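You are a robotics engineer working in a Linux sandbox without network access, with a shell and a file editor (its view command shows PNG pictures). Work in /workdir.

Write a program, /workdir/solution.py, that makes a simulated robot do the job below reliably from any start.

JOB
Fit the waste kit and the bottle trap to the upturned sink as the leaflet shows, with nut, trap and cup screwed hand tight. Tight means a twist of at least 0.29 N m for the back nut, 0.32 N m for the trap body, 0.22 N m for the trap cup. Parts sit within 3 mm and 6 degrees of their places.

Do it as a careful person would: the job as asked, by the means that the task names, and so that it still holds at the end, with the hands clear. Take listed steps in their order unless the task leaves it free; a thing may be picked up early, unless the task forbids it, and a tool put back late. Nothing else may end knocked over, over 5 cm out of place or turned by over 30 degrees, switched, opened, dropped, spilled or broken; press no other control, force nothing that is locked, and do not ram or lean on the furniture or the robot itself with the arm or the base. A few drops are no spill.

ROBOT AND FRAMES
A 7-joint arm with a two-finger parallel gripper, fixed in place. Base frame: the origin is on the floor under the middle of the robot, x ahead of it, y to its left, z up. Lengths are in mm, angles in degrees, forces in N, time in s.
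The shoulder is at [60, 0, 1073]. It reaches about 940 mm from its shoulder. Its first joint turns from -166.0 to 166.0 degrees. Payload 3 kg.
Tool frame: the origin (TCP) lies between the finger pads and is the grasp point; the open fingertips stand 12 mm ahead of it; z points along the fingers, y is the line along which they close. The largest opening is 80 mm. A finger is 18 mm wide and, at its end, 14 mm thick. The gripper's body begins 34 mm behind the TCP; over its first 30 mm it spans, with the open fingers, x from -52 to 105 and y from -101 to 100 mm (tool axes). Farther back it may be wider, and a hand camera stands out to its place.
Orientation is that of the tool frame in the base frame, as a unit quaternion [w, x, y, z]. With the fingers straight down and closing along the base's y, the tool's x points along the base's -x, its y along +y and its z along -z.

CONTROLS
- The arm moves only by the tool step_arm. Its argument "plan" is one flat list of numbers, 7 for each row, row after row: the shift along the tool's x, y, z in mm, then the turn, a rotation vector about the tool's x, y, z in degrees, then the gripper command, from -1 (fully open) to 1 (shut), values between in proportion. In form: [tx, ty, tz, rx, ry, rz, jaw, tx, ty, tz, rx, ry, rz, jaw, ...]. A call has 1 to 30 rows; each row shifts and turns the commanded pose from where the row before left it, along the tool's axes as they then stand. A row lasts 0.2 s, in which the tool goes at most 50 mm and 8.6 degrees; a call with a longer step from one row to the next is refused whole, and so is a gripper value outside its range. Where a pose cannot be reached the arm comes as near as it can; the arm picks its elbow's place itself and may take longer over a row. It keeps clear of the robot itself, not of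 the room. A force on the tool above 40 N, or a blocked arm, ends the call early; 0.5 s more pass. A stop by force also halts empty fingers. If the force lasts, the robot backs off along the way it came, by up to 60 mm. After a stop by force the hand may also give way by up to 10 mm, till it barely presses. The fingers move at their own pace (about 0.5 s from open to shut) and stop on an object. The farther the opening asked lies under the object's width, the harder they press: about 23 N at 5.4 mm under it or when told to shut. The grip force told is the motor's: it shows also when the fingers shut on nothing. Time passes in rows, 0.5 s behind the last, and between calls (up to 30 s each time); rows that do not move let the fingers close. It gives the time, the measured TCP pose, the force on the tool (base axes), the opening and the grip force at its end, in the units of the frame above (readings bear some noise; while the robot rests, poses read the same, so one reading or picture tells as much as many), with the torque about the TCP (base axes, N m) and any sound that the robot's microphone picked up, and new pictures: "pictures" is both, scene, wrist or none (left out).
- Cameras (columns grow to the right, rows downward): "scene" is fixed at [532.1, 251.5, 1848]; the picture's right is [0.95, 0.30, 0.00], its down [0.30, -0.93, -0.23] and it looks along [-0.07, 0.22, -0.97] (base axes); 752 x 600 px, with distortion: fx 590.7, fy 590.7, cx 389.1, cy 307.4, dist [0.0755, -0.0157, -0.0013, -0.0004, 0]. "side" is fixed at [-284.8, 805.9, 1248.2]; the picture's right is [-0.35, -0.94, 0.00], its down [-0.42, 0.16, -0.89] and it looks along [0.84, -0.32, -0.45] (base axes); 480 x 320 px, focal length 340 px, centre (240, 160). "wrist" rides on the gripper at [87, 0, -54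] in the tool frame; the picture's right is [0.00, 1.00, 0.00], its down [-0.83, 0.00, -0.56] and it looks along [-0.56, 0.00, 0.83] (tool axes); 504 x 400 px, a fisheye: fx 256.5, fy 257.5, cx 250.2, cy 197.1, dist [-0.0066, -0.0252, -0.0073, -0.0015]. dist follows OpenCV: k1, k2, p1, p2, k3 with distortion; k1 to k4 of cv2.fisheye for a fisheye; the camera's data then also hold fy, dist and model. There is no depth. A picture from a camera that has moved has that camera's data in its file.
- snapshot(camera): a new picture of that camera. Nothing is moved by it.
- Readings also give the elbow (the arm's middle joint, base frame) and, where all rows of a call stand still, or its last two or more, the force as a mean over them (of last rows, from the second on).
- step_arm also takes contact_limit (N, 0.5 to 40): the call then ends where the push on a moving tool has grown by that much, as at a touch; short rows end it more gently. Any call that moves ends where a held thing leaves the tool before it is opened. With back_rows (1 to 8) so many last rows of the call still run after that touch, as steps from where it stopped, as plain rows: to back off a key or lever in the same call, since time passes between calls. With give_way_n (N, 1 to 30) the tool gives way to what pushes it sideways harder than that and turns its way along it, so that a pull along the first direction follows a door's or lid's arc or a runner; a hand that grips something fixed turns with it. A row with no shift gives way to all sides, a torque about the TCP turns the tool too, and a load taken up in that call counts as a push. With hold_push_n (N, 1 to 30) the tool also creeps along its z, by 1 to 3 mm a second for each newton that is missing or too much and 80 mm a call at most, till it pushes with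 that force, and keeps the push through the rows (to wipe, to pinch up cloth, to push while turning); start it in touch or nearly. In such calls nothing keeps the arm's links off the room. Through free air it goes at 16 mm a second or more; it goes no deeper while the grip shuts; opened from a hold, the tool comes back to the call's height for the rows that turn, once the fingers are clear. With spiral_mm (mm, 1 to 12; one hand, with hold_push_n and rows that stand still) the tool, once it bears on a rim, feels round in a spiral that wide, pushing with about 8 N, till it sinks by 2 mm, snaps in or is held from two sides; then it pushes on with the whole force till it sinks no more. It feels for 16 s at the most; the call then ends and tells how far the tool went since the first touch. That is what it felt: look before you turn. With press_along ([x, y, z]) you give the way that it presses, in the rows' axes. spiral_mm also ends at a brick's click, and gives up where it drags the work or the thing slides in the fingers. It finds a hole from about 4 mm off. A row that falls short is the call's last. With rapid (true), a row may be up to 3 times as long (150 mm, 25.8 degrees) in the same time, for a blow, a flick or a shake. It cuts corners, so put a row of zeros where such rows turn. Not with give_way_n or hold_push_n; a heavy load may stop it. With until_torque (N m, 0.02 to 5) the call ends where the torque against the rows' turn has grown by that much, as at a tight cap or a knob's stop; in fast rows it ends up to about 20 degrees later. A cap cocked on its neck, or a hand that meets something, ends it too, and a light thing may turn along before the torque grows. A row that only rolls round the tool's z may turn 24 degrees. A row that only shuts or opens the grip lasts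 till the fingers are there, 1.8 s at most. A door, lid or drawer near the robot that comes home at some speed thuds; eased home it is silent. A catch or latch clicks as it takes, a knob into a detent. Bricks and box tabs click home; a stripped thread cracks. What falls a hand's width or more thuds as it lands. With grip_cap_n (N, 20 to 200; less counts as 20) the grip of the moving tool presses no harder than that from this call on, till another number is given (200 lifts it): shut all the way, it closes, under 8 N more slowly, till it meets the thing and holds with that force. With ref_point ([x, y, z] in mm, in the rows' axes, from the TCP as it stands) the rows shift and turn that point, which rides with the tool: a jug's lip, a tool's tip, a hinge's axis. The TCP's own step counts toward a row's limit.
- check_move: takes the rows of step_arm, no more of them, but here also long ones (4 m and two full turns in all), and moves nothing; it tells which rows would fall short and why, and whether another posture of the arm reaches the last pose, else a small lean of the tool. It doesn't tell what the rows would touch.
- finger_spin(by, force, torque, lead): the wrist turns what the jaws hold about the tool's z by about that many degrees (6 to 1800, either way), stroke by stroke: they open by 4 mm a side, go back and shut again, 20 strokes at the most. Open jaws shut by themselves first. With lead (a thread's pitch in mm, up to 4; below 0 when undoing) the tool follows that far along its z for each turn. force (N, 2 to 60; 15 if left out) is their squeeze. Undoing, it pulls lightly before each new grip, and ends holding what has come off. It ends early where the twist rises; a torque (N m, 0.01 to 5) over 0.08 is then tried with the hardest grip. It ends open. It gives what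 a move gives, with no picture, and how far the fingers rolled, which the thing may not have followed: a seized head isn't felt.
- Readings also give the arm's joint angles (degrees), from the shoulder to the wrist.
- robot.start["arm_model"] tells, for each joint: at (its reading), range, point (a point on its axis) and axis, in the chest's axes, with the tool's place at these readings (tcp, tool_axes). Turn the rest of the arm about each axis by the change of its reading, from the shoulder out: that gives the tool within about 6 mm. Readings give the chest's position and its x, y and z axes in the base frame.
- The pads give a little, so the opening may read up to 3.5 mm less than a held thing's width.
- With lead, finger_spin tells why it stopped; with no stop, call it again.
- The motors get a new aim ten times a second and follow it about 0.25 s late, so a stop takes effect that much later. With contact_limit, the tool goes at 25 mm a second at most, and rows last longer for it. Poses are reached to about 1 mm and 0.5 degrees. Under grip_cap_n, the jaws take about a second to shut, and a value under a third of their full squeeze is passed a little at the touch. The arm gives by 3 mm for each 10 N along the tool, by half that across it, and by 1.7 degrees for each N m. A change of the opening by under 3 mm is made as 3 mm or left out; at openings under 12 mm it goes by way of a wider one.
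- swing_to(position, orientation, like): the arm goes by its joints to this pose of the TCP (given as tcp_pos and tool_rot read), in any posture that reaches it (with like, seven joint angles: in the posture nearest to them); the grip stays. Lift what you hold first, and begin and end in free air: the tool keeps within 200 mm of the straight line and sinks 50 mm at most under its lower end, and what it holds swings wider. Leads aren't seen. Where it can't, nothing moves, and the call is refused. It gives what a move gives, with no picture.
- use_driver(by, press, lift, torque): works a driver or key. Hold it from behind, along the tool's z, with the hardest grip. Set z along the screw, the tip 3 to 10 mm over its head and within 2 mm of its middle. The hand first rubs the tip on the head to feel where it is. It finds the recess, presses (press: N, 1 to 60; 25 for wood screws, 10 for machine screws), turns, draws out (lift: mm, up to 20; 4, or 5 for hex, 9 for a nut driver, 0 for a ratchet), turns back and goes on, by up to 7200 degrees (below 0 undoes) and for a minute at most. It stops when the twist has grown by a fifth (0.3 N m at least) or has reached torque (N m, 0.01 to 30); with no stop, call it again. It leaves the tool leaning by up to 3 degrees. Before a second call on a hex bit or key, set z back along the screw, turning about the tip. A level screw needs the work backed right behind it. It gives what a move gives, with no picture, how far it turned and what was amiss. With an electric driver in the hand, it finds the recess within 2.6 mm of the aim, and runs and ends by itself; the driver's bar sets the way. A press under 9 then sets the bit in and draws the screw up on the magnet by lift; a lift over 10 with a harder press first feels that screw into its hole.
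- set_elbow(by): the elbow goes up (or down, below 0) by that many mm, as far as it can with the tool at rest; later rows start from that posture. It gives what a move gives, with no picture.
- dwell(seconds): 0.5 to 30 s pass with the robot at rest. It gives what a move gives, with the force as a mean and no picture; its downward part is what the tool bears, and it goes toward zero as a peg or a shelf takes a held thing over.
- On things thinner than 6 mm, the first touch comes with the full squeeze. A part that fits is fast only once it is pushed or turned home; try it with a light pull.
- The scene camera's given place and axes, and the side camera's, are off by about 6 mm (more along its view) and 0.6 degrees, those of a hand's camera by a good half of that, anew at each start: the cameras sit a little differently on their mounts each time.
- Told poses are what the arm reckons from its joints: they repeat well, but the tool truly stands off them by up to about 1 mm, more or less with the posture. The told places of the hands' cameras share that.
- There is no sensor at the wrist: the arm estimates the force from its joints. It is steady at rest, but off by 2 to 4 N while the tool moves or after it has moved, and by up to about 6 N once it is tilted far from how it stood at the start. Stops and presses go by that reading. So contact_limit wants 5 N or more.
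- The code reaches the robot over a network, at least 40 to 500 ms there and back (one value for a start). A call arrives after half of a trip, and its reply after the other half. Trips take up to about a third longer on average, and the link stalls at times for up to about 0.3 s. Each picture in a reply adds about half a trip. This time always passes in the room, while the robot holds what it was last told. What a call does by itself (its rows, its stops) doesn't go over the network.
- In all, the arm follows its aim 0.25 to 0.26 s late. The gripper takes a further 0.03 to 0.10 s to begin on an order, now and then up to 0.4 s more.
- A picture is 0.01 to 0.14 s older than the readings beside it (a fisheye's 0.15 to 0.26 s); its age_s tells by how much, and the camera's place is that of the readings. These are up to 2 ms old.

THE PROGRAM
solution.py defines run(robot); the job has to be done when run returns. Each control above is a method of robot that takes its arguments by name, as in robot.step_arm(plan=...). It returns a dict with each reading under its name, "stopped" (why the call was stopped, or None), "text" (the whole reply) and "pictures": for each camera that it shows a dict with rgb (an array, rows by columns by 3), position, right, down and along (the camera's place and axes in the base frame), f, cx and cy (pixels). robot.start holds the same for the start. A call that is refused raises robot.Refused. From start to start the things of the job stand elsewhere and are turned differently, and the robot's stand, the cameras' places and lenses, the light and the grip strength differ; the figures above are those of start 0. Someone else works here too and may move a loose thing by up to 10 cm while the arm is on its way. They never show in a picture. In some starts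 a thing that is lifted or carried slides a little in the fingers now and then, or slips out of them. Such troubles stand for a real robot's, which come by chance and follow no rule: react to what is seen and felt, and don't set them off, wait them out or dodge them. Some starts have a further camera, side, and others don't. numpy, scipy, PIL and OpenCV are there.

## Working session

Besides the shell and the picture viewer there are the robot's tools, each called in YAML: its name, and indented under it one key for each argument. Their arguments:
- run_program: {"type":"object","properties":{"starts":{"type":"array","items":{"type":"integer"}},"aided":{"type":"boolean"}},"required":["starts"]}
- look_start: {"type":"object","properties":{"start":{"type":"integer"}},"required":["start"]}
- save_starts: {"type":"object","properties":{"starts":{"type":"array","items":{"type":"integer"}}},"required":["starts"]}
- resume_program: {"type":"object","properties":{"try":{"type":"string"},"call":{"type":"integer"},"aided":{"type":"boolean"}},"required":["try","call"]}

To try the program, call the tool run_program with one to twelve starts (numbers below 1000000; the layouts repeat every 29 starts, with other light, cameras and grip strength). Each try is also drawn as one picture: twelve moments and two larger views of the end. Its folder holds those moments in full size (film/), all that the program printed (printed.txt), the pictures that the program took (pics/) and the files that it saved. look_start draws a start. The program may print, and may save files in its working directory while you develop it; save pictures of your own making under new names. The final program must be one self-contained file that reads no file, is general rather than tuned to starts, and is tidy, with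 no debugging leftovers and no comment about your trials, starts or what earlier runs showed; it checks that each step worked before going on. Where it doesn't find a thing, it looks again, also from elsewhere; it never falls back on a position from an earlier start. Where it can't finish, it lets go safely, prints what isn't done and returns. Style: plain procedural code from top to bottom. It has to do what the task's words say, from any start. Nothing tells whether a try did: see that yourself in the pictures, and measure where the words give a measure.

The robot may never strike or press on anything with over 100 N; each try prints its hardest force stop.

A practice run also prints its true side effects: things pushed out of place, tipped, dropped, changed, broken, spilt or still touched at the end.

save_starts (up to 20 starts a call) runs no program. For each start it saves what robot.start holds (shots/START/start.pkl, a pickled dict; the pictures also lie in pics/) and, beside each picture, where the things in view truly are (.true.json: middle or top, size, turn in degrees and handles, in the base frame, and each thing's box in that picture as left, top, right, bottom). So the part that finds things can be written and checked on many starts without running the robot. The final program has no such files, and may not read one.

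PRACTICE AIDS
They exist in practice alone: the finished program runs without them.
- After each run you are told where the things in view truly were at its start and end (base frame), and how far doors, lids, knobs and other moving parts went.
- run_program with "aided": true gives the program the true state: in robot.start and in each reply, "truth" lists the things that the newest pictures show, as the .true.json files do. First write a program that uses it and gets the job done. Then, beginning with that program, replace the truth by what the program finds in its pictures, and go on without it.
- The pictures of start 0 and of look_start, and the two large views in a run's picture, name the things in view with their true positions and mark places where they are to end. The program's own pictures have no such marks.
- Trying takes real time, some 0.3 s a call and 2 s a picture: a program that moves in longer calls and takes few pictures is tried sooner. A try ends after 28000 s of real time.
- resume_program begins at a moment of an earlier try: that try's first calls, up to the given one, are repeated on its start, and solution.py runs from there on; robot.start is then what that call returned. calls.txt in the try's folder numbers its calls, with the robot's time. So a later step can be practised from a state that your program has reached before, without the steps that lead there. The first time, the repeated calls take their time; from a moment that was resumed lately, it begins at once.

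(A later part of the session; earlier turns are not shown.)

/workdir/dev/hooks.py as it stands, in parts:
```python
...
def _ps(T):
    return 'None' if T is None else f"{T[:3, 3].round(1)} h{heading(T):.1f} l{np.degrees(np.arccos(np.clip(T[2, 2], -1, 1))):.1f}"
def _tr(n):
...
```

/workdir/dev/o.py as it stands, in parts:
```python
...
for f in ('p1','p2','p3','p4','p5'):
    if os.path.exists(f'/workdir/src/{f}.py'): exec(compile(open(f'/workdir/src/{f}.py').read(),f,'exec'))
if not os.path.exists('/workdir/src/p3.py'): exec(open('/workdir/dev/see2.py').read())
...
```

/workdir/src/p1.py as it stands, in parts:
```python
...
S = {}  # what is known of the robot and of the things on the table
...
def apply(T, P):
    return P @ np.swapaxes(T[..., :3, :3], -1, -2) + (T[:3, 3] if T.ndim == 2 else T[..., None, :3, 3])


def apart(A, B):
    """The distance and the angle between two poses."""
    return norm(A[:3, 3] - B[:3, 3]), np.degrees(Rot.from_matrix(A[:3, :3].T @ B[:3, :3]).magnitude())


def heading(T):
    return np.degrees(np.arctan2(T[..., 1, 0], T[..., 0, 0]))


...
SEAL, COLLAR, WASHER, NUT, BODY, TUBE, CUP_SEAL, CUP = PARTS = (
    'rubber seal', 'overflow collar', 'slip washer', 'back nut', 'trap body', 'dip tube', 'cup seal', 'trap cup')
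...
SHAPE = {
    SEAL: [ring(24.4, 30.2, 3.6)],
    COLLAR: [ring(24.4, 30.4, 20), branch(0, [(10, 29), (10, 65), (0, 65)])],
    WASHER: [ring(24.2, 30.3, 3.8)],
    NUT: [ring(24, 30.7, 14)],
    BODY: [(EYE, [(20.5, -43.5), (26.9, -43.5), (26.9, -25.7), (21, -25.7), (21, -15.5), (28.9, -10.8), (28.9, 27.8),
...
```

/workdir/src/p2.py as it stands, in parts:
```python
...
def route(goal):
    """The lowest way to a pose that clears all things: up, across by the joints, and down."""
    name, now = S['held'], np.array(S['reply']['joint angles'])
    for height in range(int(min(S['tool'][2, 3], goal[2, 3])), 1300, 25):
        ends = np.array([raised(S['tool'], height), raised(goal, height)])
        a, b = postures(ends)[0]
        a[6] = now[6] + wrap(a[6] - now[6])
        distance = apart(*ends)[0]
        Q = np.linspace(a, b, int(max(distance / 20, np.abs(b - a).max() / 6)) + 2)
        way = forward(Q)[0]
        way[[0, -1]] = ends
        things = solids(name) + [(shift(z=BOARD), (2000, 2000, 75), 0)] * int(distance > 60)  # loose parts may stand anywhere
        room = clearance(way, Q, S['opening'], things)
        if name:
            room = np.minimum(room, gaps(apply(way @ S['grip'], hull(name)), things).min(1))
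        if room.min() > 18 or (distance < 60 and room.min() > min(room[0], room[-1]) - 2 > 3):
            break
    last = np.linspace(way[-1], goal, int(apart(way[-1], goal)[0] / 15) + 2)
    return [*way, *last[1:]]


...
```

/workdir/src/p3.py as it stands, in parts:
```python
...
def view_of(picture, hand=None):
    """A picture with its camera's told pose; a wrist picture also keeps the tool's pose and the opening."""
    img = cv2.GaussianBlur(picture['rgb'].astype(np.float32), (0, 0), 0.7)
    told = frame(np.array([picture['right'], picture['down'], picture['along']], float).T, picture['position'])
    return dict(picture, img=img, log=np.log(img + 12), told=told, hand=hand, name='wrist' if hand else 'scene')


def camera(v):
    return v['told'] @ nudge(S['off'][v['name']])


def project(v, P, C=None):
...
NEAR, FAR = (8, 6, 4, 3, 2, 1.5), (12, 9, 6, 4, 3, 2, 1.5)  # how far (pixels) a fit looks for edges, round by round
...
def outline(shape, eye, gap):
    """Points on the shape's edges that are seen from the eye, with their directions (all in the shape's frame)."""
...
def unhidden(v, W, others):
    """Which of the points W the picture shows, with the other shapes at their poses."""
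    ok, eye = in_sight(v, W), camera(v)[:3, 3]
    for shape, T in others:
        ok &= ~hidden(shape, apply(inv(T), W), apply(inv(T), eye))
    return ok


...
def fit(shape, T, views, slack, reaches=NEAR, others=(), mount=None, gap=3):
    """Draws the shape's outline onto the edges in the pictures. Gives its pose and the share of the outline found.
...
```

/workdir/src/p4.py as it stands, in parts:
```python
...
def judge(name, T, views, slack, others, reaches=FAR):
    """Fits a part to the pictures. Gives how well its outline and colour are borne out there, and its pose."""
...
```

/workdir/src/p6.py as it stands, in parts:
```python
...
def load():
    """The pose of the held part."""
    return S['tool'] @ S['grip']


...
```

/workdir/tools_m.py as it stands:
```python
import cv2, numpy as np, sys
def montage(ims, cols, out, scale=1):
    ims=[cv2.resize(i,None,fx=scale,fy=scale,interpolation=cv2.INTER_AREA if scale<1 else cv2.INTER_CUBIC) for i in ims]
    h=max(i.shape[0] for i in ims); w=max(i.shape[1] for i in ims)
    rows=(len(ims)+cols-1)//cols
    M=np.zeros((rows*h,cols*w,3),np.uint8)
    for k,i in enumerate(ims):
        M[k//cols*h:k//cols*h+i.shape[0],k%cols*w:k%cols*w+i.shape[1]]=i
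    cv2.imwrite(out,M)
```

run_program:
  starts: [87,96,88,91]
  aided: true

```text
start 87: the program ran to its end; ended at 889 s after 353 calls; force stops 0; side effects: none; picture: runs/021_start87/film.png
truly, at the start (base frame, mm): rubber seal middle [255.0, 693.0, 762.0], turned -45.0 degrees; overflow collar middle [185.0, 622.0, 762.0], turned 120.0 degrees; slip washer middle [325.0, 764.0, 762.0], turned -45.0 degrees; dip tube middle [793.0, 285.0, 789.0], turned 2.0 degrees; cup seal middle [615.0, 332.0, 762.0], turned -45.0 degrees; back nut middle [322.0, 480.0, 758.0], turned 58.0 degrees; trap body middle [722.0, 459.0, 780.0], turned -138.0 degrees; trap cup middle [708.0, 176.0, 777.0], turned 0.0 degrees
truly, at the end (base frame, mm): rubber seal middle [493.0, 578.0, 861.0], turned 21.0 degrees; overflow collar middle [506.0, 567.0, 873.0], turned -45.0 degrees; dip tube middle [793.0, 285.0, 789.0], turned 2.0 degrees; cup seal middle [615.0, 332.0, 762.0], turned -45.0 degrees; back nut middle [494.0, 579.0, 894.0], turned -39.0 degrees; trap body middle [629.0, 248.0, 780.0], turned 46.0 degrees; trap cup middle [708.0, 176.0, 777.0], turned 0.0 degrees; upturned sink middle [496.0, 576.0, 835.0], turned -45.0 degrees; sink kit board middle [474.0, 559.0, 750.0], turned -45.0 degrees; sink leaflet middle [827.0, 719.0, 873.0], turned -38.0 degrees
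trap body: the trap body is not in the fingers
trap body: the trap body is not in the fingers
trap body: the trap body is not in the fingers
trap body: the trap body is not in the fingers
Stopped: the trap body could not be fitted. Not fitted: trap body, dip tube, cup seal, trap cup

start 96: the program ran to its end; ended at 1156 s after 368 calls; force stops 0; side effects: none; picture: runs/021_start96/film.png
truly, at the start (base frame, mm): rubber seal middle [255.0, 693.0, 762.0], turned -45.0 degrees; overflow collar middle [165.0, 651.0, 762.0], turned -17.0 degrees; slip washer middle [325.0, 764.0, 762.0], turned -45.0 degrees; dip tube middle [701.0, 347.0, 789.0], turned 4.0 degrees; cup seal middle [615.0, 332.0, 762.0], turned -45.0 degrees; back nut middle [128.0, 779.0, 759.0], turned 157.0 degrees; trap body middle [664.0, 247.0, 780.0], turned 25.0 degrees; trap cup middle [746.0, 187.0, 773.0], turned -126.0 degrees
truly, at the end (base frame, mm): rubber seal middle [496.0, 580.0, 861.0], turned 16.0 degrees; overflow collar middle [508.0, 568.0, 873.0], turned -45.0 degrees; slip washer middle [495.0, 581.0, 885.0], turned 134.0 degrees; dip tube middle [495.0, 580.0, 974.0], turned -29.0 degrees; cup seal middle [495.0, 580.0, 980.0], turned 13.0 degrees; back nut middle [496.0, 580.0, 894.0], turned -150.0 degrees; trap body middle [507.0, 569.0, 946.0], turned -45.0 degrees; trap cup middle [496.0, 580.0, 1007.0], turned -65.0 degrees
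trap body: the trap body is no longer where it was
trap body: the trap body is not in the fingers

start 88: the program ran to its end; ended at 1177 s after 412 calls; force stops 0; side effects: none; picture: runs/021_start88/film.png
truly, at the start (base frame, mm): rubber seal middle [219.0, 587.0, 762.0], turned -45.0 degrees; overflow collar middle [236.0, 767.0, 762.0], turned -157.0 degrees; slip washer middle [290.0, 658.0, 762.0], turned -45.0 degrees; dip tube middle [692.0, 148.0, 789.0], turned -145.0 degrees; cup seal middle [580.0, 226.0, 762.0], turned -45.0 degrees; back nut middle [358.0, 755.0, 759.0], turned -141.0 degrees; trap body middle [736.0, 361.0, 779.0], turned -169.0 degrees; trap cup middle [655.0, 66.0, 777.0], turned -157.0 degrees; upturned sink middle [462.0, 471.0, 835.0], turned -45.0 degrees; sink kit board middle [438.0, 453.0, 750.0], turned -45.0 degrees
truly, at the end (base frame, mm): rubber seal middle [460.0, 473.0, 861.0], turned 32.0 degrees; overflow collar middle [474.0, 460.0, 873.0], turned -46.0 degrees; slip washer middle [460.0, 474.0, 885.0], turned -165.0 degrees; dip tube middle [461.0, 473.0, 974.0], turned -26.0 degrees; cup seal middle [461.0, 473.0, 980.0], turned 12.0 degrees; back nut middle [461.0, 473.0, 894.0], turned 178.0 degrees; trap body middle [472.0, 462.0, 946.0], turned -45.0 degrees; trap cup middle [461.0, 473.0, 1007.0], turned -138.0 degrees
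dip tube: the arm fell short

start 91: the program ran to its end; ended at 1203 s after 416 calls; force stops 0; side effects: none; picture: runs/021_start91/film.png
truly, at the start (base frame, mm): rubber seal middle [255.0, 622.0, 762.0], turned -45.0 degrees; overflow collar middle [225.0, 771.0, 762.0], turned 33.0 degrees; slip washer middle [325.0, 693.0, 762.0], turned -45.0 degrees; dip tube middle [542.0, 216.0, 789.0], turned 64.0 degrees; cup seal middle [615.0, 262.0, 762.0], turned -45.0 degrees; back nut middle [123.0, 694.0, 759.0], turned -5.0 degrees; trap body middle [832.0, 268.0, 779.0], turned -158.0 degrees; trap cup middle [718.0, 288.0, 777.0], turned 44.0 degrees; upturned sink middle [497.0, 507.0, 835.0], turned -45.0 degrees; sink kit board middle [474.0, 488.0, 750.0], turned -45.0 degrees
truly, at the end (base frame, mm): rubber seal middle [493.0, 508.0, 861.0], turned 17.0 degrees; overflow collar middle [507.0, 496.0, 873.0], turned -45.0 degrees; slip washer middle [494.0, 508.0, 885.0], turned -165.0 degrees; dip tube middle [542.0, 216.0, 789.0], turned 64.0 degrees; cup seal middle [615.0, 262.0, 762.0], turned -45.0 degrees; back nut middle [494.0, 508.0, 894.0], turned 107.0 degrees; trap body middle [725.0, 188.0, 780.0], turned 105.0 degrees; trap cup middle [720.0, 309.0, 777.0], turned 42.0 degrees; upturned sink middle [496.0, 506.0, 835.0], turned -45.0 degrees; sink kit board middle [474.0, 488.0, 750.0], turned -45.0 degrees; sink leaflet middle [795.0, 650.0, 873.0], turned -60.0 degrees
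back nut: the back nut is no longer where it was
trap body: the trap body is not in the fingers
trap body: stopped in row 5: the held thing left the tool; the commanded pose is now the measured one
trap body: the trap body is not in the fingers
trap body: the trap body is not in the fingers
Stopped: the trap body could not be fitted. Not fitted: trap body, dip tube, cup seal, trap cup
```

```bash
cd /workdir && cat runs/021_start96/log.txt | cut -c1-190
```

```text
    50 c18   calibrate True [495.5 579.6 852. ] h-45.1 l0.0 [-0.7 -3.1  7.6 -0.1  0.2  0.2] v5
    64 c22   locate rubber seal q0.69 [255.  692.8 761.5] h-44.9 l0.0 err [-0.  -0.2 -0.5] y-45.0 t0 v7
    74 c26   locate overflow collar q0.71 [149.  655.8 761.9] h-16.7 l0.0 err [ 0.6 -0.2 -0.1] y-17.0 t0 v9
    86 c30   locate slip washer q0.74 [325.8 763.7 761.2] h-44.9 l0.0 err [ 0.8 -0.3 -0.8] y-45.0 t0 v11
    96 c34   locate back nut q0.8 [128.6 778.5 758.9] h-44.9 l0.0 err [ 0.6 -0.5 -0.1] y157.0 t0 v13
   120 c40   locate trap body q0.63 [649.6 240.2 781.9] h25.3 l86.8 err [-0.7 -0.3 -0. ] y25.0 t86 v15
   134 c44   locate dip tube q0.87 [700.7 347.2 789.8] h-44.9 l0.0 err [-0.3  0.2  0.8] y4.0 t0 v17
   144 c48   locate cup seal q0.56 [615.9 332.1 761.8] h-44.9 l0.0 err [ 0.9  0.1 -0.2] y-45.0 t0 v19
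   155 c52   locate trap cup q0.72 [746.1 186.1 774. ] h-45.6 l18.2 err [ 0.1 -0.9  1. ] y-126.0 t18 v21
   155 c52    plan rubber seal tilt0 lean0 m43 room1.7 z7 v21
   174 c58     creep left 0.0  v22
   181 c64     check_grip q0.66 w6.7 [ -1.2 -26.8   7.3] h-75.0 l179.6 err [ 0.8  0.6 -0.3] y-44.0 t0 v23
   188 c67    check_grip q0.58 w6.7 [ -1.1 -27.    6.8] h-75.0 l179.3 err [ 0.   1.4 -0.5] y15.0 t0 v24
   188 c67    find_stack s0.67 [495.6 579.7 852. ] h-45.1 l0.0 TRUE [498.0, 577.0, 835.0] y-45.0 t0 v24
   191 c69    check_grip q0.59 w6.7 [ -0.3 -26.5   6.9] h-75.0 l179.2 err [ 0.2  0.  -0.1] y16.0 t0 v25
   219 c84     find_stack s0.65 [495.6 579.6 852. ] h-44.9 l0.0 TRUE [498.0, 577.0, 835.0] y-45.0 t0 v28
   219 c84    inspect rubber seal q0.61 [1.  0.5 7.3] h-0.0 l1.3 TRUE [496.0, 579.0, 861.0] y16.0 t0 v28
   219 c84   install === rubber seal DONE cpu 26 v28
   219 c84    plan overflow collar tilt0 lean0 m54 room3.9 z6 v28
   232 c89     creep left 0.0  v29
   236 c92     check_grip q0.54 w60.3 [-1.6 -0.2  6.7] h0.8 l178.5 err [-0.4  0.7 -0.4] y-17.0 t0 v30
   242 c94    check_grip q0.59 w60.3 [-2.2 -0.2  6.6] h0.4 l179.4 err [-1.   1.1 -0.7] y-45.0 t2 v31
   242 c94    find_stack s0.64 [495.7 579.7 852. ] h-44.9 l0.0 TRUE [498.0, 577.0, 835.0] y-45.0 t0 v31
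   245 c96    check_grip q0.54 w60.3 [-2.1  0.1  6.9] h0.3 l179.5 err [-0.5  0.8 -1. ] y-45.0 t1 v32
   251 c99    creep left 0.0 part [-0.9 -0.2 31.3] h-0.0 l0.3 v32
   271 c108    find_stack s0.69 [495.9 579.5 852. ] h-45.0 l0.0 TRUE [498.0, 577.0, 835.0] y-45.0 t0 v35
   271 c108   inspect overflow collar q0.66 [ 0.2 -0.1 21.3] h0.4 l1.2 TRUE [508.0, 567.0, 873.0] y-45.0 t0 v35
   271 c108  install === overflow collar DONE cpu 27 v35
   271 c108   plan slip washer tilt8 lean8 m14 room1.3 z12 v35
   283 c113    creep left 0.0  v36
   286 c116    check_grip q0.62 w6.3 [-2.  27.5 12.7] h-164.9 l169.2 err [ 1.7  0.3 -1.5] y-43.0 t0 v37
   297 c119   check_grip q0.75 w6.3 [-1.  26.6 12.8] h-165.0 l170.6 err [-1.6 -0.  -1.6] y136.0 t3 v38
   297 c119   find_stack s0.69 [495.6 580.  852. ] h-45.5 l0.0 TRUE [498.0, 577.0, 835.0] y-45.0 t0 v38
   299 c121   check_grip q0.68 w6.3 [-1.3 26.6 12.8] h-165.0 l171.2 err [-1.   0.4 -1.2] y137.0 t2 v39
   321 c132    find_stack s0.7 [495.9 579.4 852. ] h-45.0 l0.0 TRUE [498.0, 577.0, 835.0] y-45.0 t0 v42
   321 c132   inspect slip washer q0.7 [-0.1  0.1 33. ] h-0.0 l0.4 TRUE [495.0, 580.0, 885.0] y134.0 t0 v42
   321 c132  install === slip washer DONE cpu 29 v42
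   321 c132   plan back nut tilt0 lean0 m17 room1.9 z7 v42
   334 c137    creep left 0.0  v43
   341 c143    check_grip q0.62 w60.7 [-0.4  0.   6.9] h-74.6 l179.7 err [ 0.2  0.  -0.3] y157.0 t0 v44
   348 c145   check_grip q0.67 w60.7 [-0.3 -0.1  7.3] h-74.6 l179.5 err [ 0.1 -0.7  0.4] y-143.0 t0 v45
   348 c145   find_stack s0.6 [495.4 579.8 852. ] h-45.1 l0.0 TRUE [498.0, 577.0, 835.0] y-45.0 t0 v45
   350 c147   check_grip q0.68 w60.7 [ 0.1 -0.   7.3] h-74.5 l179.5 err [ 0.1 -0.3 -0.5] y-143.0 t0 v46
   357 c152      STOP stopped in row 8: the force on the tool changed by as much as was aske [495.7 579.8 910.3] F [-0.9, 0.8, 1.3]
   357 c152   creep left 6.0 part [-0.1  0.4 51. ] h60.2 l0.1 v46
   398 c153   spin ('back nut', 720, 0.35) False ['fingers rolled: 720.0'] [-0.6  0.3 54.1] w76.6 j[ 61.  42. -11.  82.   9.  57. 109.] v46
   449 c154   spin ('back nut', 720, 0.35) False ['fingers rolled: 720.0'] [ 0.2  0.4 49.4] w76.6 j[ 58.  42.  -6.  81.   5.  57. 111.] v46
   470 c155      STOP the twist at the wrist rose to the torque asked for [495.5 580.3 901.5] F [-1.5, 1.8, 0.3]
   470 c155   spin ('back nut', 720, 0.35) True ['fingers rolled: 2.0'] [-0.3  0.5 49.5] w76.6 j[ 36.  44.  23.  81. -19.  58. -46.] v46
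   483 c156      STOP the twist at the wrist rose to the torque asked for [495.2 580.9 901.5] F [-0.2, -0.2, -0.1]
   483 c156   spin ('back nut', 60, 0.45) True ['fingers rolled: 1.0'] [-0.9  0.7 49.5] w76.6 j[ 36.  44.  23.  81. -19.  58. -45.] v46
   503 c165    find_stack s0.72 [496.2 580.1 852. ] h-45.0 l0.0 TRUE [498.0, 578.0, 835.0] y-45.0 t0 v49
   503 c165   inspect back nut q0.53 [ 0.1 -0.3 40.7] h0.0 l1.0 TRUE [496.0, 580.0, 894.0] y-150.0 t0 v49
   503 c165  install === back nut DONE cpu 31 v49
   503 c165   plan trap body tilt60 lean34 m36 room5.1 z47 -> [ 360. -120.] up lean60 v49
   515 c168   !! take trap body: RuntimeError the trap body is no longer where it was q 0.37 w 64.4 v50
   517 c169   recover  v50
   536 c176    find_stack s0.7 [496.2 579.9 852. ] h-44.7 l0.0 TRUE [498.0, 578.0, 835.0] y-45.0 t0 v53
   536 c176   inspect trap body q0.19 None TRUE [664.0, 247.0, 780.0] y25.0 t86 v53
   554 c180   locate trap body q0.63 [650.2 239.6 782.5] h25.4 l86.2 err [-0.1 -0.9  0.4] y25.0 t86 v55
   567 c184   locate dip tube q0.74 [701.  346.4 789.7] h-44.9 l0.0 err [ 0.  -0.6  0.7] y4.0 t0 v57
   577 c188   locate cup seal q0.67 [615.7 332.4 761.4] h-44.9 l0.0 err [ 0.7  0.4 -0.6] y-45.0 t0 v59
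   588 c193   locate trap cup q0.68 [747.  185.9 773.7] h-45.7 l18.0 err [-0.  -0.1  0.7] y-126.0 t18 v61
   588 c193   plan trap body tilt60 lean34 m37 room6.6 z47 -> [ 360. -120.] up lean60 v61
   604 c198    creep left 0.0  v62
   611 c204    !! check_grip : RuntimeError the trap body is not in the fingers q 0.39 w 52.5 v63
   611 c204   !! take trap body: RuntimeError the trap body is not in the fingers q 0.39 w 52.5 v63
   617 c208        STOP stopped in row 5: the force on the tool changed by as much as was aske [670.5 196.6 786.4] F [-0.2, -0.6, 0.7]
   617 c208     creep left 3.7 part [ 350.3 -133.2  -72.4] h70.7 l86.9 v63
   620 c210    put_down [665.  169.1 828.3] h-51.3 l145.8 v63
   620 c210   recover  v63
   639 c217    find_stack s0.71 [496.1 580.1 852. ] h-44.8 l0.0 TRUE [498.0, 578.0, 835.0] y-45.0 t0 v66
   639 c217   inspect trap body q0.19 None TRUE [663.0, 249.0, 780.0] y26.0 t86 v66
   656 c221   locate trap body q0.62 [648.9 241.4 782.5] h26.5 l86.1 err [-0.5 -0.8  0.3] y26.0 t86 v68
   670 c225   locate dip tube q0.79 [701.2 346.8 789.3] h-44.9 l0.0 err [ 0.2 -0.2  0.3] y4.0 t0 v70
   680 c229   locate cup seal q0.69 [615.6 332.3 761.6] h-44.9 l0.0 err [ 0.6  0.3 -0.4] y-45.0 t0 v72
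   692 c234   locate trap cup q0.71 [746.8 186.  773.4] h-45.0 l17.9 err [-0.2 -0.   0.4] y-126.0 t18 v74
   692 c234   plan trap body tilt60 lean33 m38 room6.9 z47 -> [ 360. -120.] up lean60 v74
   708 c239    creep left 0.0  v75
   713 c243    check_grip q0.42 w52.5 [-38.9  -0.4  29.1] h-74.1 l120.6 err [-0.3 -0.4 -0.1] y27.0 t86 v76
   721 c245   check_grip q0.41 w52.5 [-38.3   0.2  29.8] h-74.3 l122.7 err [-0.4 -1.3 -0.2] y15.0 t1 v77
   724 c247       STOP stopped in row 5: the force on the tool changed by as much as was aske [639.9 221.8 844.6] F [-0.3, 0.8, 0.3]
   724 c247    creep left 6.8 part [ 359.2 -152.4  -55.7] h59.6 l0.3 v77
   727 c249   put_down [610.2 251.5 871.9] h-47.9 l122.4 v77
   737 c253   locate trap body q0.58 [646.3 217.7 796. ] h12.4 l0.0 err [-0.7 -1.   1. ] y13.0 t0 v79
   737 c253   plan trap body tilt0 lean0 m54 room46.3 z46 v79
   751 c258    creep left 0.0  v80
   758 c264    check_grip q0.67 w52.9 [-0.4 -0.2 45.4] h-90.5 l179.7 err [-0.1 -0.3 -0.4] y13.0 t0 v81
   766 c266   check_grip q0.7 w52.9 [-0.9  0.  45.5] h-90.6 l179.7 err [0.2 0.3 0.6] y-45.0 t0 v82
   766 c266   find_stack s0.6 [496.2 580.2 852. ] h-44.9 l0.0 TRUE [498.0, 578.0, 835.0] y-45.0 t0 v82
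   768 c268   check_grip q0.7 w52.9 [-0.8 -0.2 45.5] h-90.4 l179.8 err [-0.5 -0.  -0.2] y-46.0 t1 v83
   772 c270      STOP stopped in row 5: the force on the tool changed by as much as was aske [495.1 579.6 999. ] F [-1.2, -0.4, -0.2]
   772 c270   creep left 6.5 part [ -0.7  -0.1 101.5] h0.2 l0.2 v83
   822 c271   spin ('trap body', 720, 0.38) False ['fingers rolled: 720.0'] [ -0.   -0.4 142.4] w67.3 j[43. 36. 14. 78. -8. 66. 13.] v83
   860 c272      STOP the twist at the wrist rose to the torque asked for [495.3 579.8 991.6] F [-1.2, -0.4, 0.5]
   860 c272   spin ('trap body', 720, 0.38) True ['fingers rolled: 361.0'] [ -0.4  -0.9 139.6] w67.3 j[ 37.  38.  22.  79. -14.  66. -30.] v83
   872 c273      STOP the twist at the wrist rose to the torque asked for [495.2 579.4 991.8] F [-0.6, 0.7, 0.2]
   872 c273   spin ('trap body', 60, 0.5) True ['fingers rolled: 1.0'] [ -0.2  -1.3 139.8] w66.6 j[ 38.  37.  21.  79. -13.  66. -24.] v83
   892 c283    find_stack s0.7 [495.7 579.7 852. ] h-44.9 l0.0 TRUE [498.0, 578.0, 835.0] y-45.0 t0 v86
   892 c283   inspect trap body q0.53 [-0.   0.2 94.8] h2.5 l0.4 TRUE [507.0, 569.0, 947.0] y-42.0 t0 v86
   892 c283  install === trap body DONE cpu 74 v86
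   892 c283   plan dip tube tilt0 lean0 m45 room56.2 z36 v86
   904 c288    creep left 0.0  v87
   910 c294    check_grip q0.66 w31.8 [ 1.5 -0.2 35.5] h14.7 l179.4 err [ 1.7 -0.5  1. ] y4.0 t0 v88
   918 c296   check_grip q0.81 w31.8 [-0.8  0.  36.1] h14.6 l179.3 err [-0.5  0.1 -0.6] y-26.0 t0 v89
   918 c296   find_stack s0.57 [496.  580.2 852. ] h-45.2 l0.0 TRUE [498.0, 578.0, 835.0] y-45.0 t0 v89
   920 c298   check_grip q0.81 w31.8 [-0.2  0.1 36.1] h14.6 l179.7 err [ 0.5 -0.3 -0.5] y-26.0 t0 v90
   926 c301      STOP stopped in row 13: the force on the tool changed by as much as was ask [ 496.3  579.4 1024.9] F [-0.4, 0.0, 0.6]
   926 c301   creep left 6.3 part [  0.4   0.  136.8] h-30.2 l0.1 v90
   928 c302      STOP stopped in row 7: the force on the tool changed by as much as was aske [ 496.3  579.8 1024.6] F [-0.4, -0.4, 0.9]
   928 c302   creep left 25.7 part [  0.2   0.6 136.5] h-30.4 l0.4 v90
   949 c312    find_stack s0.62 [496.1 579.8 852. ] h-44.9 l0.0 TRUE [498.0, 578.0, 835.0] y-45.0 t0 v93
   949 c312   inspect dip tube q0.6 [ -0.1  -0.8 122.7] h0.0 l1.0 TRUE [495.0, 580.0, 975.0] y-26.0 t0 v93
   949 c312  install === dip tube DONE cpu 76 v93
   949 c312   plan cup seal tilt0 lean0 m55 room4.5 z7 v93
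   967 c318    creep left 0.0  v94
   974 c324    check_grip q0.61 w3.7 [ 0.3 27.8  6.9] h-90.1 l178.4 err [ 0.8 -0.4 -0.1] y-45.0 t0 v95
   981 c326   check_grip q0.76 w3.7 [ 0.7 28.   6.8] h-90.1 l179.3 err [ 0.9 -0.6  0. ] y15.0 t1 v96
   981 c326   find_stack s0.57 [495.9 580.  852. ] h-44.8 l0.0 TRUE [498.0, 578.0, 835.0] y-45.0 t0 v96
   984 c328   check_grip q0.77 w3.7 [ 0.6 27.8  6.5] h-90.1 l179.4 err [ 1.4 -0.1  0.4] y15.0 t1 v97
  1000 c337    find_stack s0.69 [495.9 579.6 852. ] h-44.8 l0.0 TRUE [498.0, 578.0, 835.0] y-45.0 t0 v100
  1000 c337   inspect cup seal q0.67 [  0.    0.2 127.3] h-0.0 l1.0 TRUE [495.0, 580.0, 980.0] y15.0 t0 v100
  1000 c337  install === cup seal DONE cpu 79 v100
  1000 c337   plan trap cup tilt0 lean18 m35 room13.8 z8 v100
  1016 c343    creep left 0.0  v101
  1020 c346    check_grip q0.63 w61.8 [-0.3 -0.4  8.1] h-75.1 l179.5 err [ 0.3  0.5 -0.3] y-126.0 t18 v102
  1030 c349   check_grip q0.61 w61.8 [ 0.3 -0.2  7.8] h-75.2 l179.2 err [-0.3  0.7 -0.1] y-65.0 t1 v103
  1030 c349   find_stack s0.61 [495.5 580.2 852. ] h-45.0 l0.0 TRUE [498.0, 578.0, 835.0] y-45.0 t0 v103
  1032 c351   check_grip q0.64 w61.8 [ 0.5 -0.5  7.8] h-75.2 l179.1 err [ 0.2  0.2 -0.4] y-66.0 t0 v104
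  1039 c356      STOP stopped in row 8: the force on the tool changed by as much as was aske [ 495.3  580.3 1022.7] F [-1.1, 0.5, 1.5]
  1039 c356   creep left 5.9 part [  0.2  -0.  162.9] h60.1 l0.2 v104
  1081 c357   spin ('trap cup', 720, 0.3) False ['fingers rolled: 720.0'] [  1.2  -0.8 165.7] w77.7 j[ 58.  36.  -8.  75.   4.  70. 111.] v104
  1117 c358      STOP the twist at the wrist rose to the torque asked for [ 495.1  579.8 1015.1] F [-2.0, -0.4, 0.0]
  1117 c358   spin ('trap cup', 720, 0.3) True ['fingers rolled: 302.0'] [  0.   -0.5 163.1] w78.1 j[48. 36.  7. 75. -4. 70. 47.] v104
  1130 c359      STOP the twist at the wrist rose to the torque asked for [ 495.1  579.9 1015.1] F [-1.2, 0.5, 0.5]
  1130 c359   spin ('trap cup', 60, 0.38) True ['fingers rolled: 1.0'] [ -0.   -0.5 163.1] w78.1 j[49. 36.  6. 75. -3. 70. 52.] v104
  1145 c367    find_stack s0.63 [495.7 579.3 852. ] h-45.2 l0.0 TRUE [498.0, 578.0, 835.0] y-45.0 t0 v107
  1145 c367   inspect trap cup q0.54 [ -0.3   0.7 156.7] h-0.0 l0.6 TRUE [496.0, 580.0, 1007.0] y-65.0 t0 v107
  1145 c367  install === trap cup DONE cpu 81 v107
  1156 c369  END ['rubber seal', 'overflow collar', 'slip washer', 'back nut', 'trap body', 'dip tube', 'cup seal', 'trap cup']
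```

View /workdir/runs/021_start96/film.png

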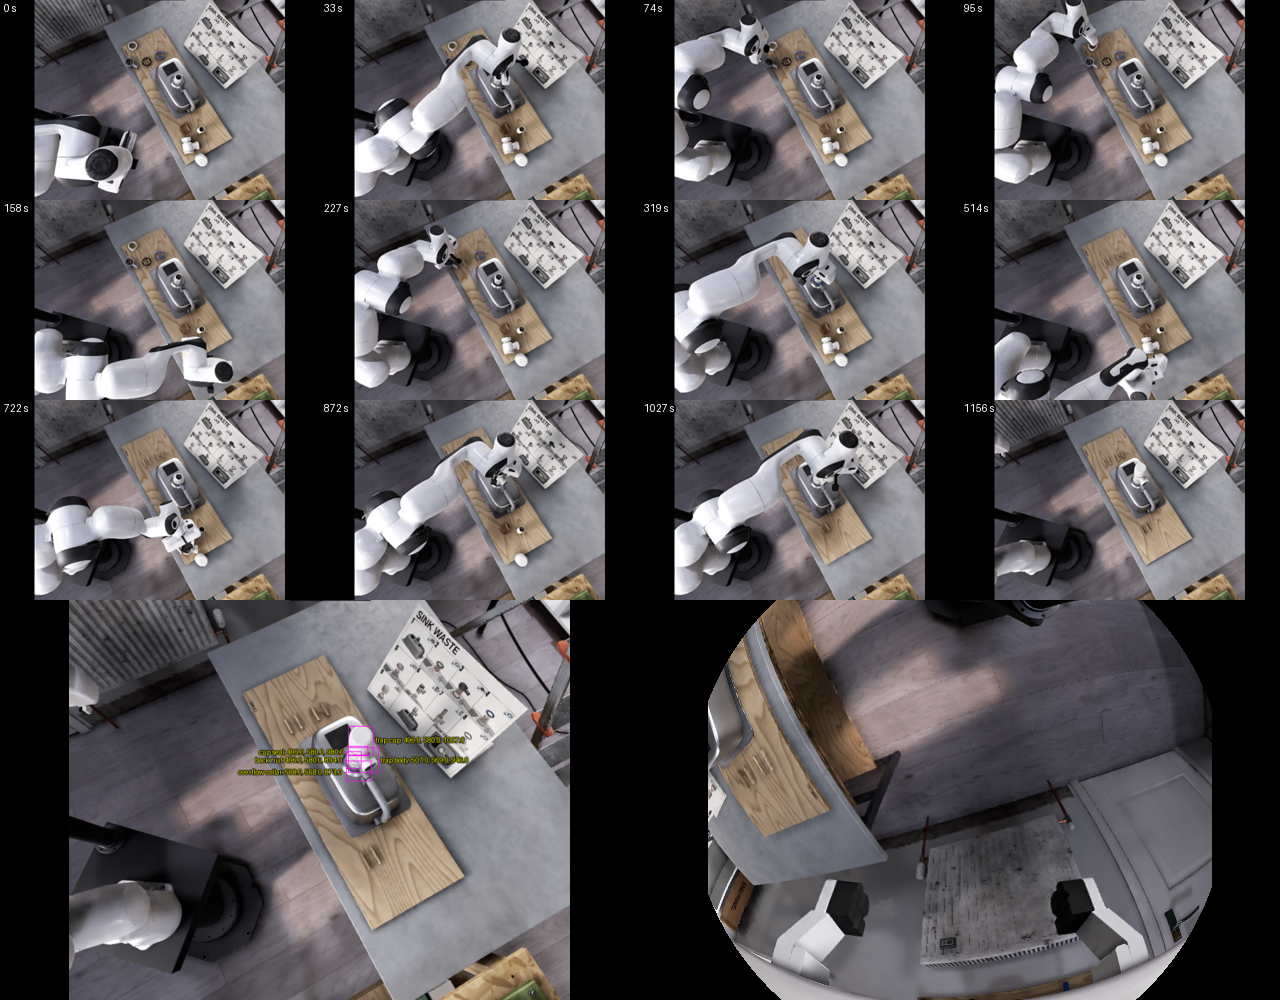

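```bash
cd /workdir && for s in 87 91; do echo "#### $s"; grep -E '!!|plan|inspect|spin|SOUND|put_down|locate trap body|locate back' runs/021_start$s/log.txt | cut -c1-170; done; echo '### 88';  grep -B3 -A8 -E '!!' runs/021_start88/log.txt | cut -c1-170;  grep -E 'plan|inspect|SOUND' runs/021_start88/log.txt | cut -c1-170
```

```text
#### 87
    86 c34   locate back nut q0.74 [322.5 480.1 758.6] h-45.1 l22.9 err [0.5 0.1 0.6] y58.0 t23 v13
   115 c43   locate trap body q0.73 [733.3 468.8 782.1] h-138.5 l86.0 err [-0.1 -0.2 -0. ] y-138.0 t86 v17
   166 c61    plan rubber seal tilt8 lean8 m45 room4.7 z8 v25
   222 c91    inspect rubber seal q0.73 [ 0.1 -0.6  9. ] h-0.0 l0.7 TRUE [494.0, 579.0, 861.0] y20.0 t0 v32
   222 c91    plan overflow collar tilt0 lean0 m54 room3.6 z6 v32
   275 c119   inspect overflow collar q0.68 [-0.8  0.6 20.9] h-0.4 l0.9 TRUE [507.0, 568.0, 873.0] y-45.0 t0 v39
   275 c119   plan slip washer tilt8 lean8 m16 room0.3 z12 v39
   340 c158   inspect slip washer q0.77 [ 0.3  0.8 32.4] h0.0 l0.2 TRUE [496.0, 580.0, 885.0] y70.0 t0 v50
   340 c158   plan back nut tilt0 lean23 m20 room1.8 z7 v50
   418 c178   spin ('back nut', 720, 0.35) False ['fingers rolled: 720.0'] [-0.7  0.7 54.1] w77.1 j[ 60.  42. -10.  82.   7.  57. 110.] v54
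   476 c179   spin ('back nut', 720, 0.35) False ['fingers rolled: 720.0'] [ 0.6 -0.3 49.6] w76.9 j[ 34.  45.  25.  82. -21.  58. -55.] v54
   488 c180   spin ('back nut', 720, 0.35) True ['fingers rolled: 2.0'] [ 0.7 -0.7 49.5] w76.5 j[ 35.  44.  24.  82. -19.  58. -46.] v54
   500 c181   spin ('back nut', 60, 0.45) True ['fingers rolled: 1.0'] [ 0.3 -1.1 49.4] w76.5 j[ 35.  44.  23.  82. -19.  58. -44.] v54
   519 c190   inspect back nut q0.59 [-0.2 -0.  41.6] h-0.0 l0.6 TRUE [494.0, 579.0, 894.0] y-39.0 t0 v57
   519 c190   plan trap body tilt90 lean23 m30 room3.4 z-34 -> [ 340. -120.] LYING lean22 v57
   554 c208   put_down [613.4 273.5 832.4] h134.4 l157.8 v60
   563 c212   locate trap body q0.66 [625.  232.1 782. ] h44.3 l86.5 err [-0.1 -1.3 -0.1] y45.0 t86 v62
   563 c212   plan trap body tilt75 lean14 m56 room10.3 z45 -> [ 340. -120.] up lean75 v62
   586 c222    !! check_grip : RuntimeError the trap body is not in the fingers q 0.23 w 52.5 v64
   586 c222   !! take trap body: RuntimeError the trap body is not in the fingers q 0.23 w 52.5 v64
   594 c228    put_down [658.2 190.2 837.3] h-42.7 l166.9 v64
   611 c235   inspect trap body q0.21 None TRUE [634.0, 245.0, 780.0] y45.0 t86 v67
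   628 c239   locate trap body q0.73 [623.8 233.4 781.7] h44.8 l85.4 err [ 0.5 -1.  -0.5] y45.0 t86 v69
   661 c252   plan trap body tilt75 lean12 m56 room11.2 z45 -> [ 340. -120.] up lean75 v75
   679 c261    !! check_grip : RuntimeError the trap body is not in the fingers q 0.28 w 52.4 v77
   679 c261   !! take trap body: RuntimeError the trap body is not in the fingers q 0.28 w 52.4 v77
   686 c267    put_down [657.4 191.2 837.6] h-43.0 l167.4 v77
   704 c274   inspect trap body q0.21 None TRUE [633.0, 246.0, 780.0] y45.0 t86 v80
   721 c279   locate trap body q0.72 [622.2 234.3 781.5] h44.7 l86.3 err [-0.  -1.  -0.7] y45.0 t86 v82
   754 c291   plan trap body tilt75 lean13 m56 room9.5 z45 -> [ 340. -120.] up lean75 v88
   771 c301    !! check_grip : RuntimeError the trap body is not in the fingers q 0.32 w 52.5 v90
   771 c301   !! take trap body: RuntimeError the trap body is not in the fingers q 0.32 w 52.5 v90
   778 c307    put_down [655.3 191.4 837.4] h-42.7 l167.0 v90
   796 c314   inspect trap body q0.19 None TRUE [631.0, 247.0, 780.0] y46.0 t86 v93
   813 c319   locate trap body q0.72 [620.7 235.2 781.7] h45.4 l86.0 err [ 0.3 -1.1 -0.4] y46.0 t86 v95
   848 c333   plan trap body tilt75 lean13 m55 room10.3 z45 -> [ 340. -120.] up lean75 v101
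   864 c341    !! check_grip : RuntimeError the trap body is not in the fingers q 0.29 w 52.5 v103
   864 c341   !! take trap body: RuntimeError the trap body is not in the fingers q 0.29 w 52.5 v103
   871 c347    put_down [655.  193.1 837.2] h-41.7 l166.9 v103
   889 c354   inspect trap body q0.21 None TRUE [629.0, 248.0, 780.0] y46.0 t86 v106
   889 c354  !! install trap body: RuntimeError the trap body could not be fitted q 0.21 w 64.5 v106
#### 91
    89 c31   locate back nut q0.81 [123.2 693.7 758.7] h-44.9 l0.0 err [ 0.2 -0.3 -0.3] y-5.0 t0 v13
   112 c37   locate trap body q0.67 [846.5 273.2 781.7] h-158.4 l85.6 err [ 0.4 -0.4  0.4] y-158.0 t85 v15
   148 c49    plan rubber seal tilt8 lean8 m55 room3.2 z8 v21
   209 c78    inspect rubber seal q0.66 [ 0.5 -0.2  7.4] h-0.1 l2.5 TRUE [495.0, 508.0, 861.0] y17.0 t0 v28
   209 c78    plan overflow collar tilt0 lean0 m21 room3.0 z6 v28
   272 c108   inspect overflow collar q0.56 [ 0.7  0.3 21. ] h0.6 l1.6 TRUE [508.0, 496.0, 873.0] y-45.0 t0 v35
   272 c108   plan slip washer tilt0 lean0 m33 room4.4 z7 v35
   331 c135   inspect slip washer q0.7 [ 0.3 -0.  33.6] h0.0 l0.5 TRUE [495.0, 509.0, 885.0] y-165.0 t0 v42
   331 c135   plan back nut tilt0 lean0 m49 room1.7 z7 v42
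   346 c139   !! take back nut: RuntimeError the back nut is no longer where it was q 0.02 w 73.7 v43
   366 c147   inspect back nut q0.24 None TRUE [188.0, 660.0, 759.0] y-5.0 t0 v46
   405 c158   locate back nut q0.81 [188.4 658.8 759. ] h-44.9 l0.0 err [ 0.4 -1.2  0. ] y-5.0 t0 v51
   426 c165   locate trap body q0.67 [846.4 273.6 781.5] h-158.1 l85.6 err [ 0.3 -0.1  0.2] y-158.0 t85 v53
   462 c178   plan back nut tilt0 lean0 m15 room2.0 z7 v59
   550 c200   spin ('back nut', 720, 0.35) False ['fingers rolled: 720.0'] [-0.7 -0.2 53.6] w76.6 j[ 63.  32. -16. 100.  10.  49. 119.] v63
   601 c201   spin ('back nut', 720, 0.35) False ['fingers rolled: 720.0'] [-0.8 -0.1 49.4] w76.6 j[ 63.  33. -16. 100.  11.  49. 118.] v63
   621 c202   spin ('back nut', 720, 0.35) True ['fingers rolled: 1.0'] [-1.  -0.3 49.2] w76.6 j[ 35.  33.  16.  99. -12.  50. -42.] v63
   633 c203   spin ('back nut', 60, 0.45) True ['fingers rolled: 0.0'] [-1.3 -0.6 49.2] w75.7 j[ 36.  33.  16.  99. -11.  50. -37.] v63
   654 c212   inspect back nut q0.68 [ 0.1 -0.  40.5] h0.0 l1.1 TRUE [494.0, 508.0, 894.0] y107.0 t0 v66
   654 c212   plan trap body tilt90 lean24 m27 room2.0 z-34 -> [400. -40.] LYING lean22 v66
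   703 c228   !! check_grip : RuntimeError the trap body is not in the fingers q 0.39 w 52.1 v69
   722 c235    put_down [841.6 229.7 838.4] h112.2 l155.9 v69
   741 c242   inspect trap body q0.18 None TRUE [835.0, 265.0, 779.0] y-162.0 t84 v72
   762 c247   locate trap body q0.66 [849.9 269.5 781.8] h-162.5 l84.5 err [ 0.4 -0.   0.6] y-162.0 t84 v74
   802 c260   plan trap body tilt90 lean24 m27 room1.8 z-34 -> [400. -40.] LYING lean22 v80
   844 c276   put_down [687.  165.  830.7] h45.2 l157.4 v83
   855 c281   locate trap body q0.64 [729.  176.5 781.4] h134.7 l85.7 err [ 0.3 -0.7 -0.5] y135.0 t86 v85
   855 c281   plan trap body tilt75 lean13 m21 room8.3 z45 -> [ 400. -120.] up lean75 v85
   882 c293   !! travel : RuntimeError stopped in row 5: the held thing left the tool; the commanded pose is now the measured one q 0.67 w 0.0 v87
   903 c301   inspect trap body q0.17 None TRUE [735.0, 231.0, 780.0] y158.0 t86 v90
   952 c313   locate trap body q0.71 [749.  224.5 782. ] h157.5 l86.8 err [ 0.  -0.7 -0.2] y158.0 t86 v95
   988 c326   plan trap body tilt90 lean7 m48 room16.4 z-34 -> [400. -40.] LYING lean9 v101
  1019 c343   put_down [694.3 158.4 835.2] h-165.5 l170.6 v104
  1028 c347   locate trap body q0.67 [730.3 173.6 782.2] h104.6 l86.5 err [ 0.5 -0.8 -0. ] y105.0 t86 v106
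  1028 c347   plan trap body tilt75 lean13 m13 room26.0 z45 -> [ 400. -120.] up lean75 v106
  1060 c359    !! check_grip : RuntimeError the trap body is not in the fingers q 0.14 w 52.4 v108
  1060 c359   !! take trap body: RuntimeError the trap body is not in the fingers q 0.14 w 52.4 v108
  1071 c366    put_down [784.7 182.3 838.1] h17.2 l166.8 v108
  1090 c373   inspect trap body q0.15 None TRUE [725.0, 189.0, 780.0] y105.0 t86 v111
  1108 c377   locate trap body q0.66 [729.5 173.  781.8] h104.8 l86.7 err [ 0.6 -1.3 -0.3] y105.0 t86 v113
  1144 c389   plan trap body tilt75 lean14 m13 room25.0 z45 -> [ 400. -120.] up lean75 v119
  1172 c402    !! check_grip : RuntimeError the trap body is not in the fingers q 0.2 w 52.4 v121
  1172 c402   !! take trap body: RuntimeError the trap body is not in the fingers q 0.2 w 52.4 v121
  1182 c409    put_down [784.4 181.2 837.7] h17.7 l166.1 v121
  1203 c417   inspect trap body q0.15 None TRUE [725.0, 188.0, 780.0] y105.0 t86 v124
  1203 c417  !! install trap body: RuntimeError the trap body could not be fitted q 0.15 w 64.5 v124
### 88
   807 c279   find_stack s0.67 [460.  472.3 852. ] h-45.3 l0.0 TRUE [462.0, 470.0, 835.0] y-45.0 t0 v74
   809 c281   check_grip q0.92 w32.4 [-0.6 -0.5 36.1] h-149.7 l179.4 err [ 0.5 -0.8 -0.2] y-26.0 t0 v75
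   814 c283   creep left 0.0 part [ -0.4  -0.2 130.2] h120.1 l0.1 v75
   816 c284   !! creep : RuntimeError the arm fell short q 0.92 w 32.7 v75
   831 c289     creep left 0.0 part [394.1 -62.4 -66.3] h0.5 l0.3 v75
   834 c291    put_down [690.4 147.3 869.7] h165.5 l179.7 v75
   834 c291   recover  v75
   852 c298    find_stack s0.78 [459.9 471.7 852.1] h-45.1 l0.0 TRUE [462.0, 470.0, 835.0] y-45.0 t0 v78
   852 c298   inspect dip tube q0.14 None TRUE [692.0, 149.0, 789.0] y-144.0 t0 v78
   867 c302   locate dip tube q0.86 [691.2 147.9 789.3] h-44.8 l0.0 err [-0.8 -1.1  0.3] y-144.0 t0 v80
   879 c306   locate cup seal q0.86 [579.3 225.1 762.4] h-44.8 l0.0 err [-0.7 -0.9  0.4] y-45.0 t0 v82
   891 c311   locate trap cup q0.73 [654.3  65.3 777.6] h-44.8 l0.0 err [-0.7 -0.7  0.6] y-157.0 t0 v84
   141 c50    plan rubber seal tilt0 lean0 m53 room2.6 z7 v21
   202 c82    inspect rubber seal q0.72 [-0.3 -0.6  9. ] h-0.0 l0.3 TRUE [459.0, 474.0, 861.0] y33.0 t0 v28
   202 c82    plan overflow collar tilt8 lean8 m17 room3.3 z7 v28
   264 c111   inspect overflow collar q0.7 [ 1.1 -0.  20.9] h-0.1 l0.7 TRUE [473.0, 460.0, 873.0] y-45.0 t0 v35
   264 c111   plan slip washer tilt0 lean0 m46 room3.5 z7 v35
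   321 c139   inspect slip washer q0.76 [-0.8 -0.1 32.8] h0.0 l1.0 TRUE [459.0, 474.0, 885.0] y-164.0 t0 v42
   321 c139   plan back nut tilt8 lean8 m14 room1.8 z8 -> [-400.   40.] up lean8 v42
   360 c160   plan back nut tilt0 lean0 m23 room2.4 z7 v47
   530 c190   inspect back nut q0.69 [-0.1  0.2 41.4] h-0.0 l0.4 TRUE [459.0, 473.0, 894.0] y179.0 t0 v54
   530 c190   plan trap body tilt90 lean7 m36 room15.5 z-34 -> [300.  80.] LYING lean8 v54
   570 c211   plan trap body tilt75 lean26 m25 room6.7 z45 -> [ 340. -120.] up lean75 v59
   624 c233   plan trap body tilt0 lean0 m39 room26.7 z46 v64
   771 c263   inspect trap body q0.69 [-0.2  0.3 95.2] h1.8 l0.3 TRUE [471.0, 462.0, 946.0] y-43.0 t0 v71
   771 c263   plan dip tube tilt0 lean0 m60 room24.5 z36 v71
   852 c298   inspect dip tube q0.14 None TRUE [692.0, 149.0, 789.0] y-144.0 t0 v78
   891 c311   plan dip tube tilt0 lean0 m60 room24.7 z36 v84
   951 c345   inspect dip tube q0.68 [  0.4   0.  122.8] h-0.0 l0.2 TRUE [460.0, 472.0, 974.0] y-24.0 t0 v91
   951 c345   plan cup seal tilt0 lean0 m45 room3.3 z7 v91
  1008 c376   inspect cup seal q0.68 [  0.5   0.4 127.6] h0.0 l0.5 TRUE [461.0, 472.0, 980.0] y14.0 t0 v98
  1008 c376   plan trap cup tilt0 lean0 m48 room21.6 z8 v98
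  1167 c411   inspect trap cup q0.62 [ -0.1   0.6 156.6] h-0.0 l0.6 TRUE [461.0, 473.0, 1007.0] y-138.0 t0 v105
```

```bash
cd /workdir && cat > dev/q.py <<'EOF'
import sys,pickle,glob,json,time,os
sys.path.insert(0,'/workdir')
from tools_m import montage
for f in ('p1','p2','p3','p4','p5','p6'):
    exec(compile(open(f'/workdir/src/{f}.py').read(),f,'exec'))
np.set_printoptions(suppress=True, linewidth=200, precision=2)
def lv(run,n,state=True):
    d=pickle.load(open(glob.glob(f'/workdir/runs/{run}*/v{n:03d}.pkl')[0],'rb'))
    d['rgb']=cv2.imdecode(d.pop('png'),1)
    v=view_of(d,d['hand'])
    if state:
        S.clear(); S.update(d['S']); S['reply']={'joint angles':d['joints']}
    v['truth']={t['name']:t for t in d.get('truth') or []}
    return v
def draw(im,v,shape,T,col,sc=1,gap=2,others=()):
    P,D=outline(shape,apply(inv(T),camera(v)[:3,3]),gap); W=apply(T,P); W=W[unhidden(v,W,others)]
    if len(W)==0: return
    for x,y in (project(v,W)+.5)*sc-.5: 
        if 0<=x<im.shape[1]-1 and 0<=y<im.shape[0]-1: im[int(round(y)),int(round(x))]=col
def pic(v,sc=1,txt=None):
    im=cv2.resize(v['rgb'][:,:,::-1].copy(),None,fx=sc,fy=sc,interpolation=cv2.INTER_CUBIC)
    if txt: cv2.putText(im,str(txt),(5,18),0,0.55,(0,255,255),2)
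    return im
def ps(T): return 'None' if T is None else f"{T[:3, 3].round(1)} h{heading(T):.1f} l{np.degrees(np.arccos(np.clip(T[2, 2], -1, 1))):.1f}"
def err(n,T,t):
    return (apply(T,np.array([{COLLAR:17.4,BODY:15.3}.get(n,0),0,0]))-t['centre']).round(1)
EOF
cat > tmp/a.py <<'EOF'
exec(open('/workdir/dev/q.py').read())
ims=[]
for run,n in (('021_start87',64),('021_start96',63),('021_start91',108),('021_start91',69),('021_start96',50),('021_start87',59)):
    v=lv(run,n); T=load() if S['held'] else S['at'][BODY]
    q,U=judge(BODY,T,[v],(3,3,3,4,4,4),(),NEAR); s=fit(SHAPE[BODY],T,[v],(3,3,3,4,4,4))[1]
    im=pic(v,1.3,f'{run} {n} q{q:.2f} s{s:.2f}'); draw(im,v,SHAPE[BODY],T,(0,0,255),1.3); draw(im,v,SHAPE[BODY],U,(0,255,0),1.3); ims.append(im)
    print(apart(T,U),err(BODY,T,v['truth'][BODY]),err(BODY,U,v['truth'][BODY]))
montage(ims,3,'tmp/m.png')
EOF
python tmp/a.py
```

```text
(np.float64(0.6882706001901002), np.float64(1.288005850517202)) [-0.2 -0.3 -1. ] [-0.3  0.1 -0.7]
(np.float64(1.6172070113142818), np.float64(1.0545742334514325)) [-1.  -1.3 -0.4] [-0.8  0.1 -0.9]
(np.float64(0.8770644378837217), np.float64(2.0811790793424243)) [-0.1 -0.9  0.2] [-0.1 -1.3  0.8]
(np.float64(1.8681775286030293), np.float64(2.044144910079368)) [-2.7  0.2  5.3] [-2.7 -1.   3.5]
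(np.float64(1.1131438810055374), np.float64(1.5492289145565803)) [-0.7 -0.3 -0. ] [-0.5 -0.9  0.5]
(np.float64(0.9780437379117733), np.float64(0.7528026830473883)) [0.7 0.6 0.2] [ 0.4  0.9 -0.5]
```

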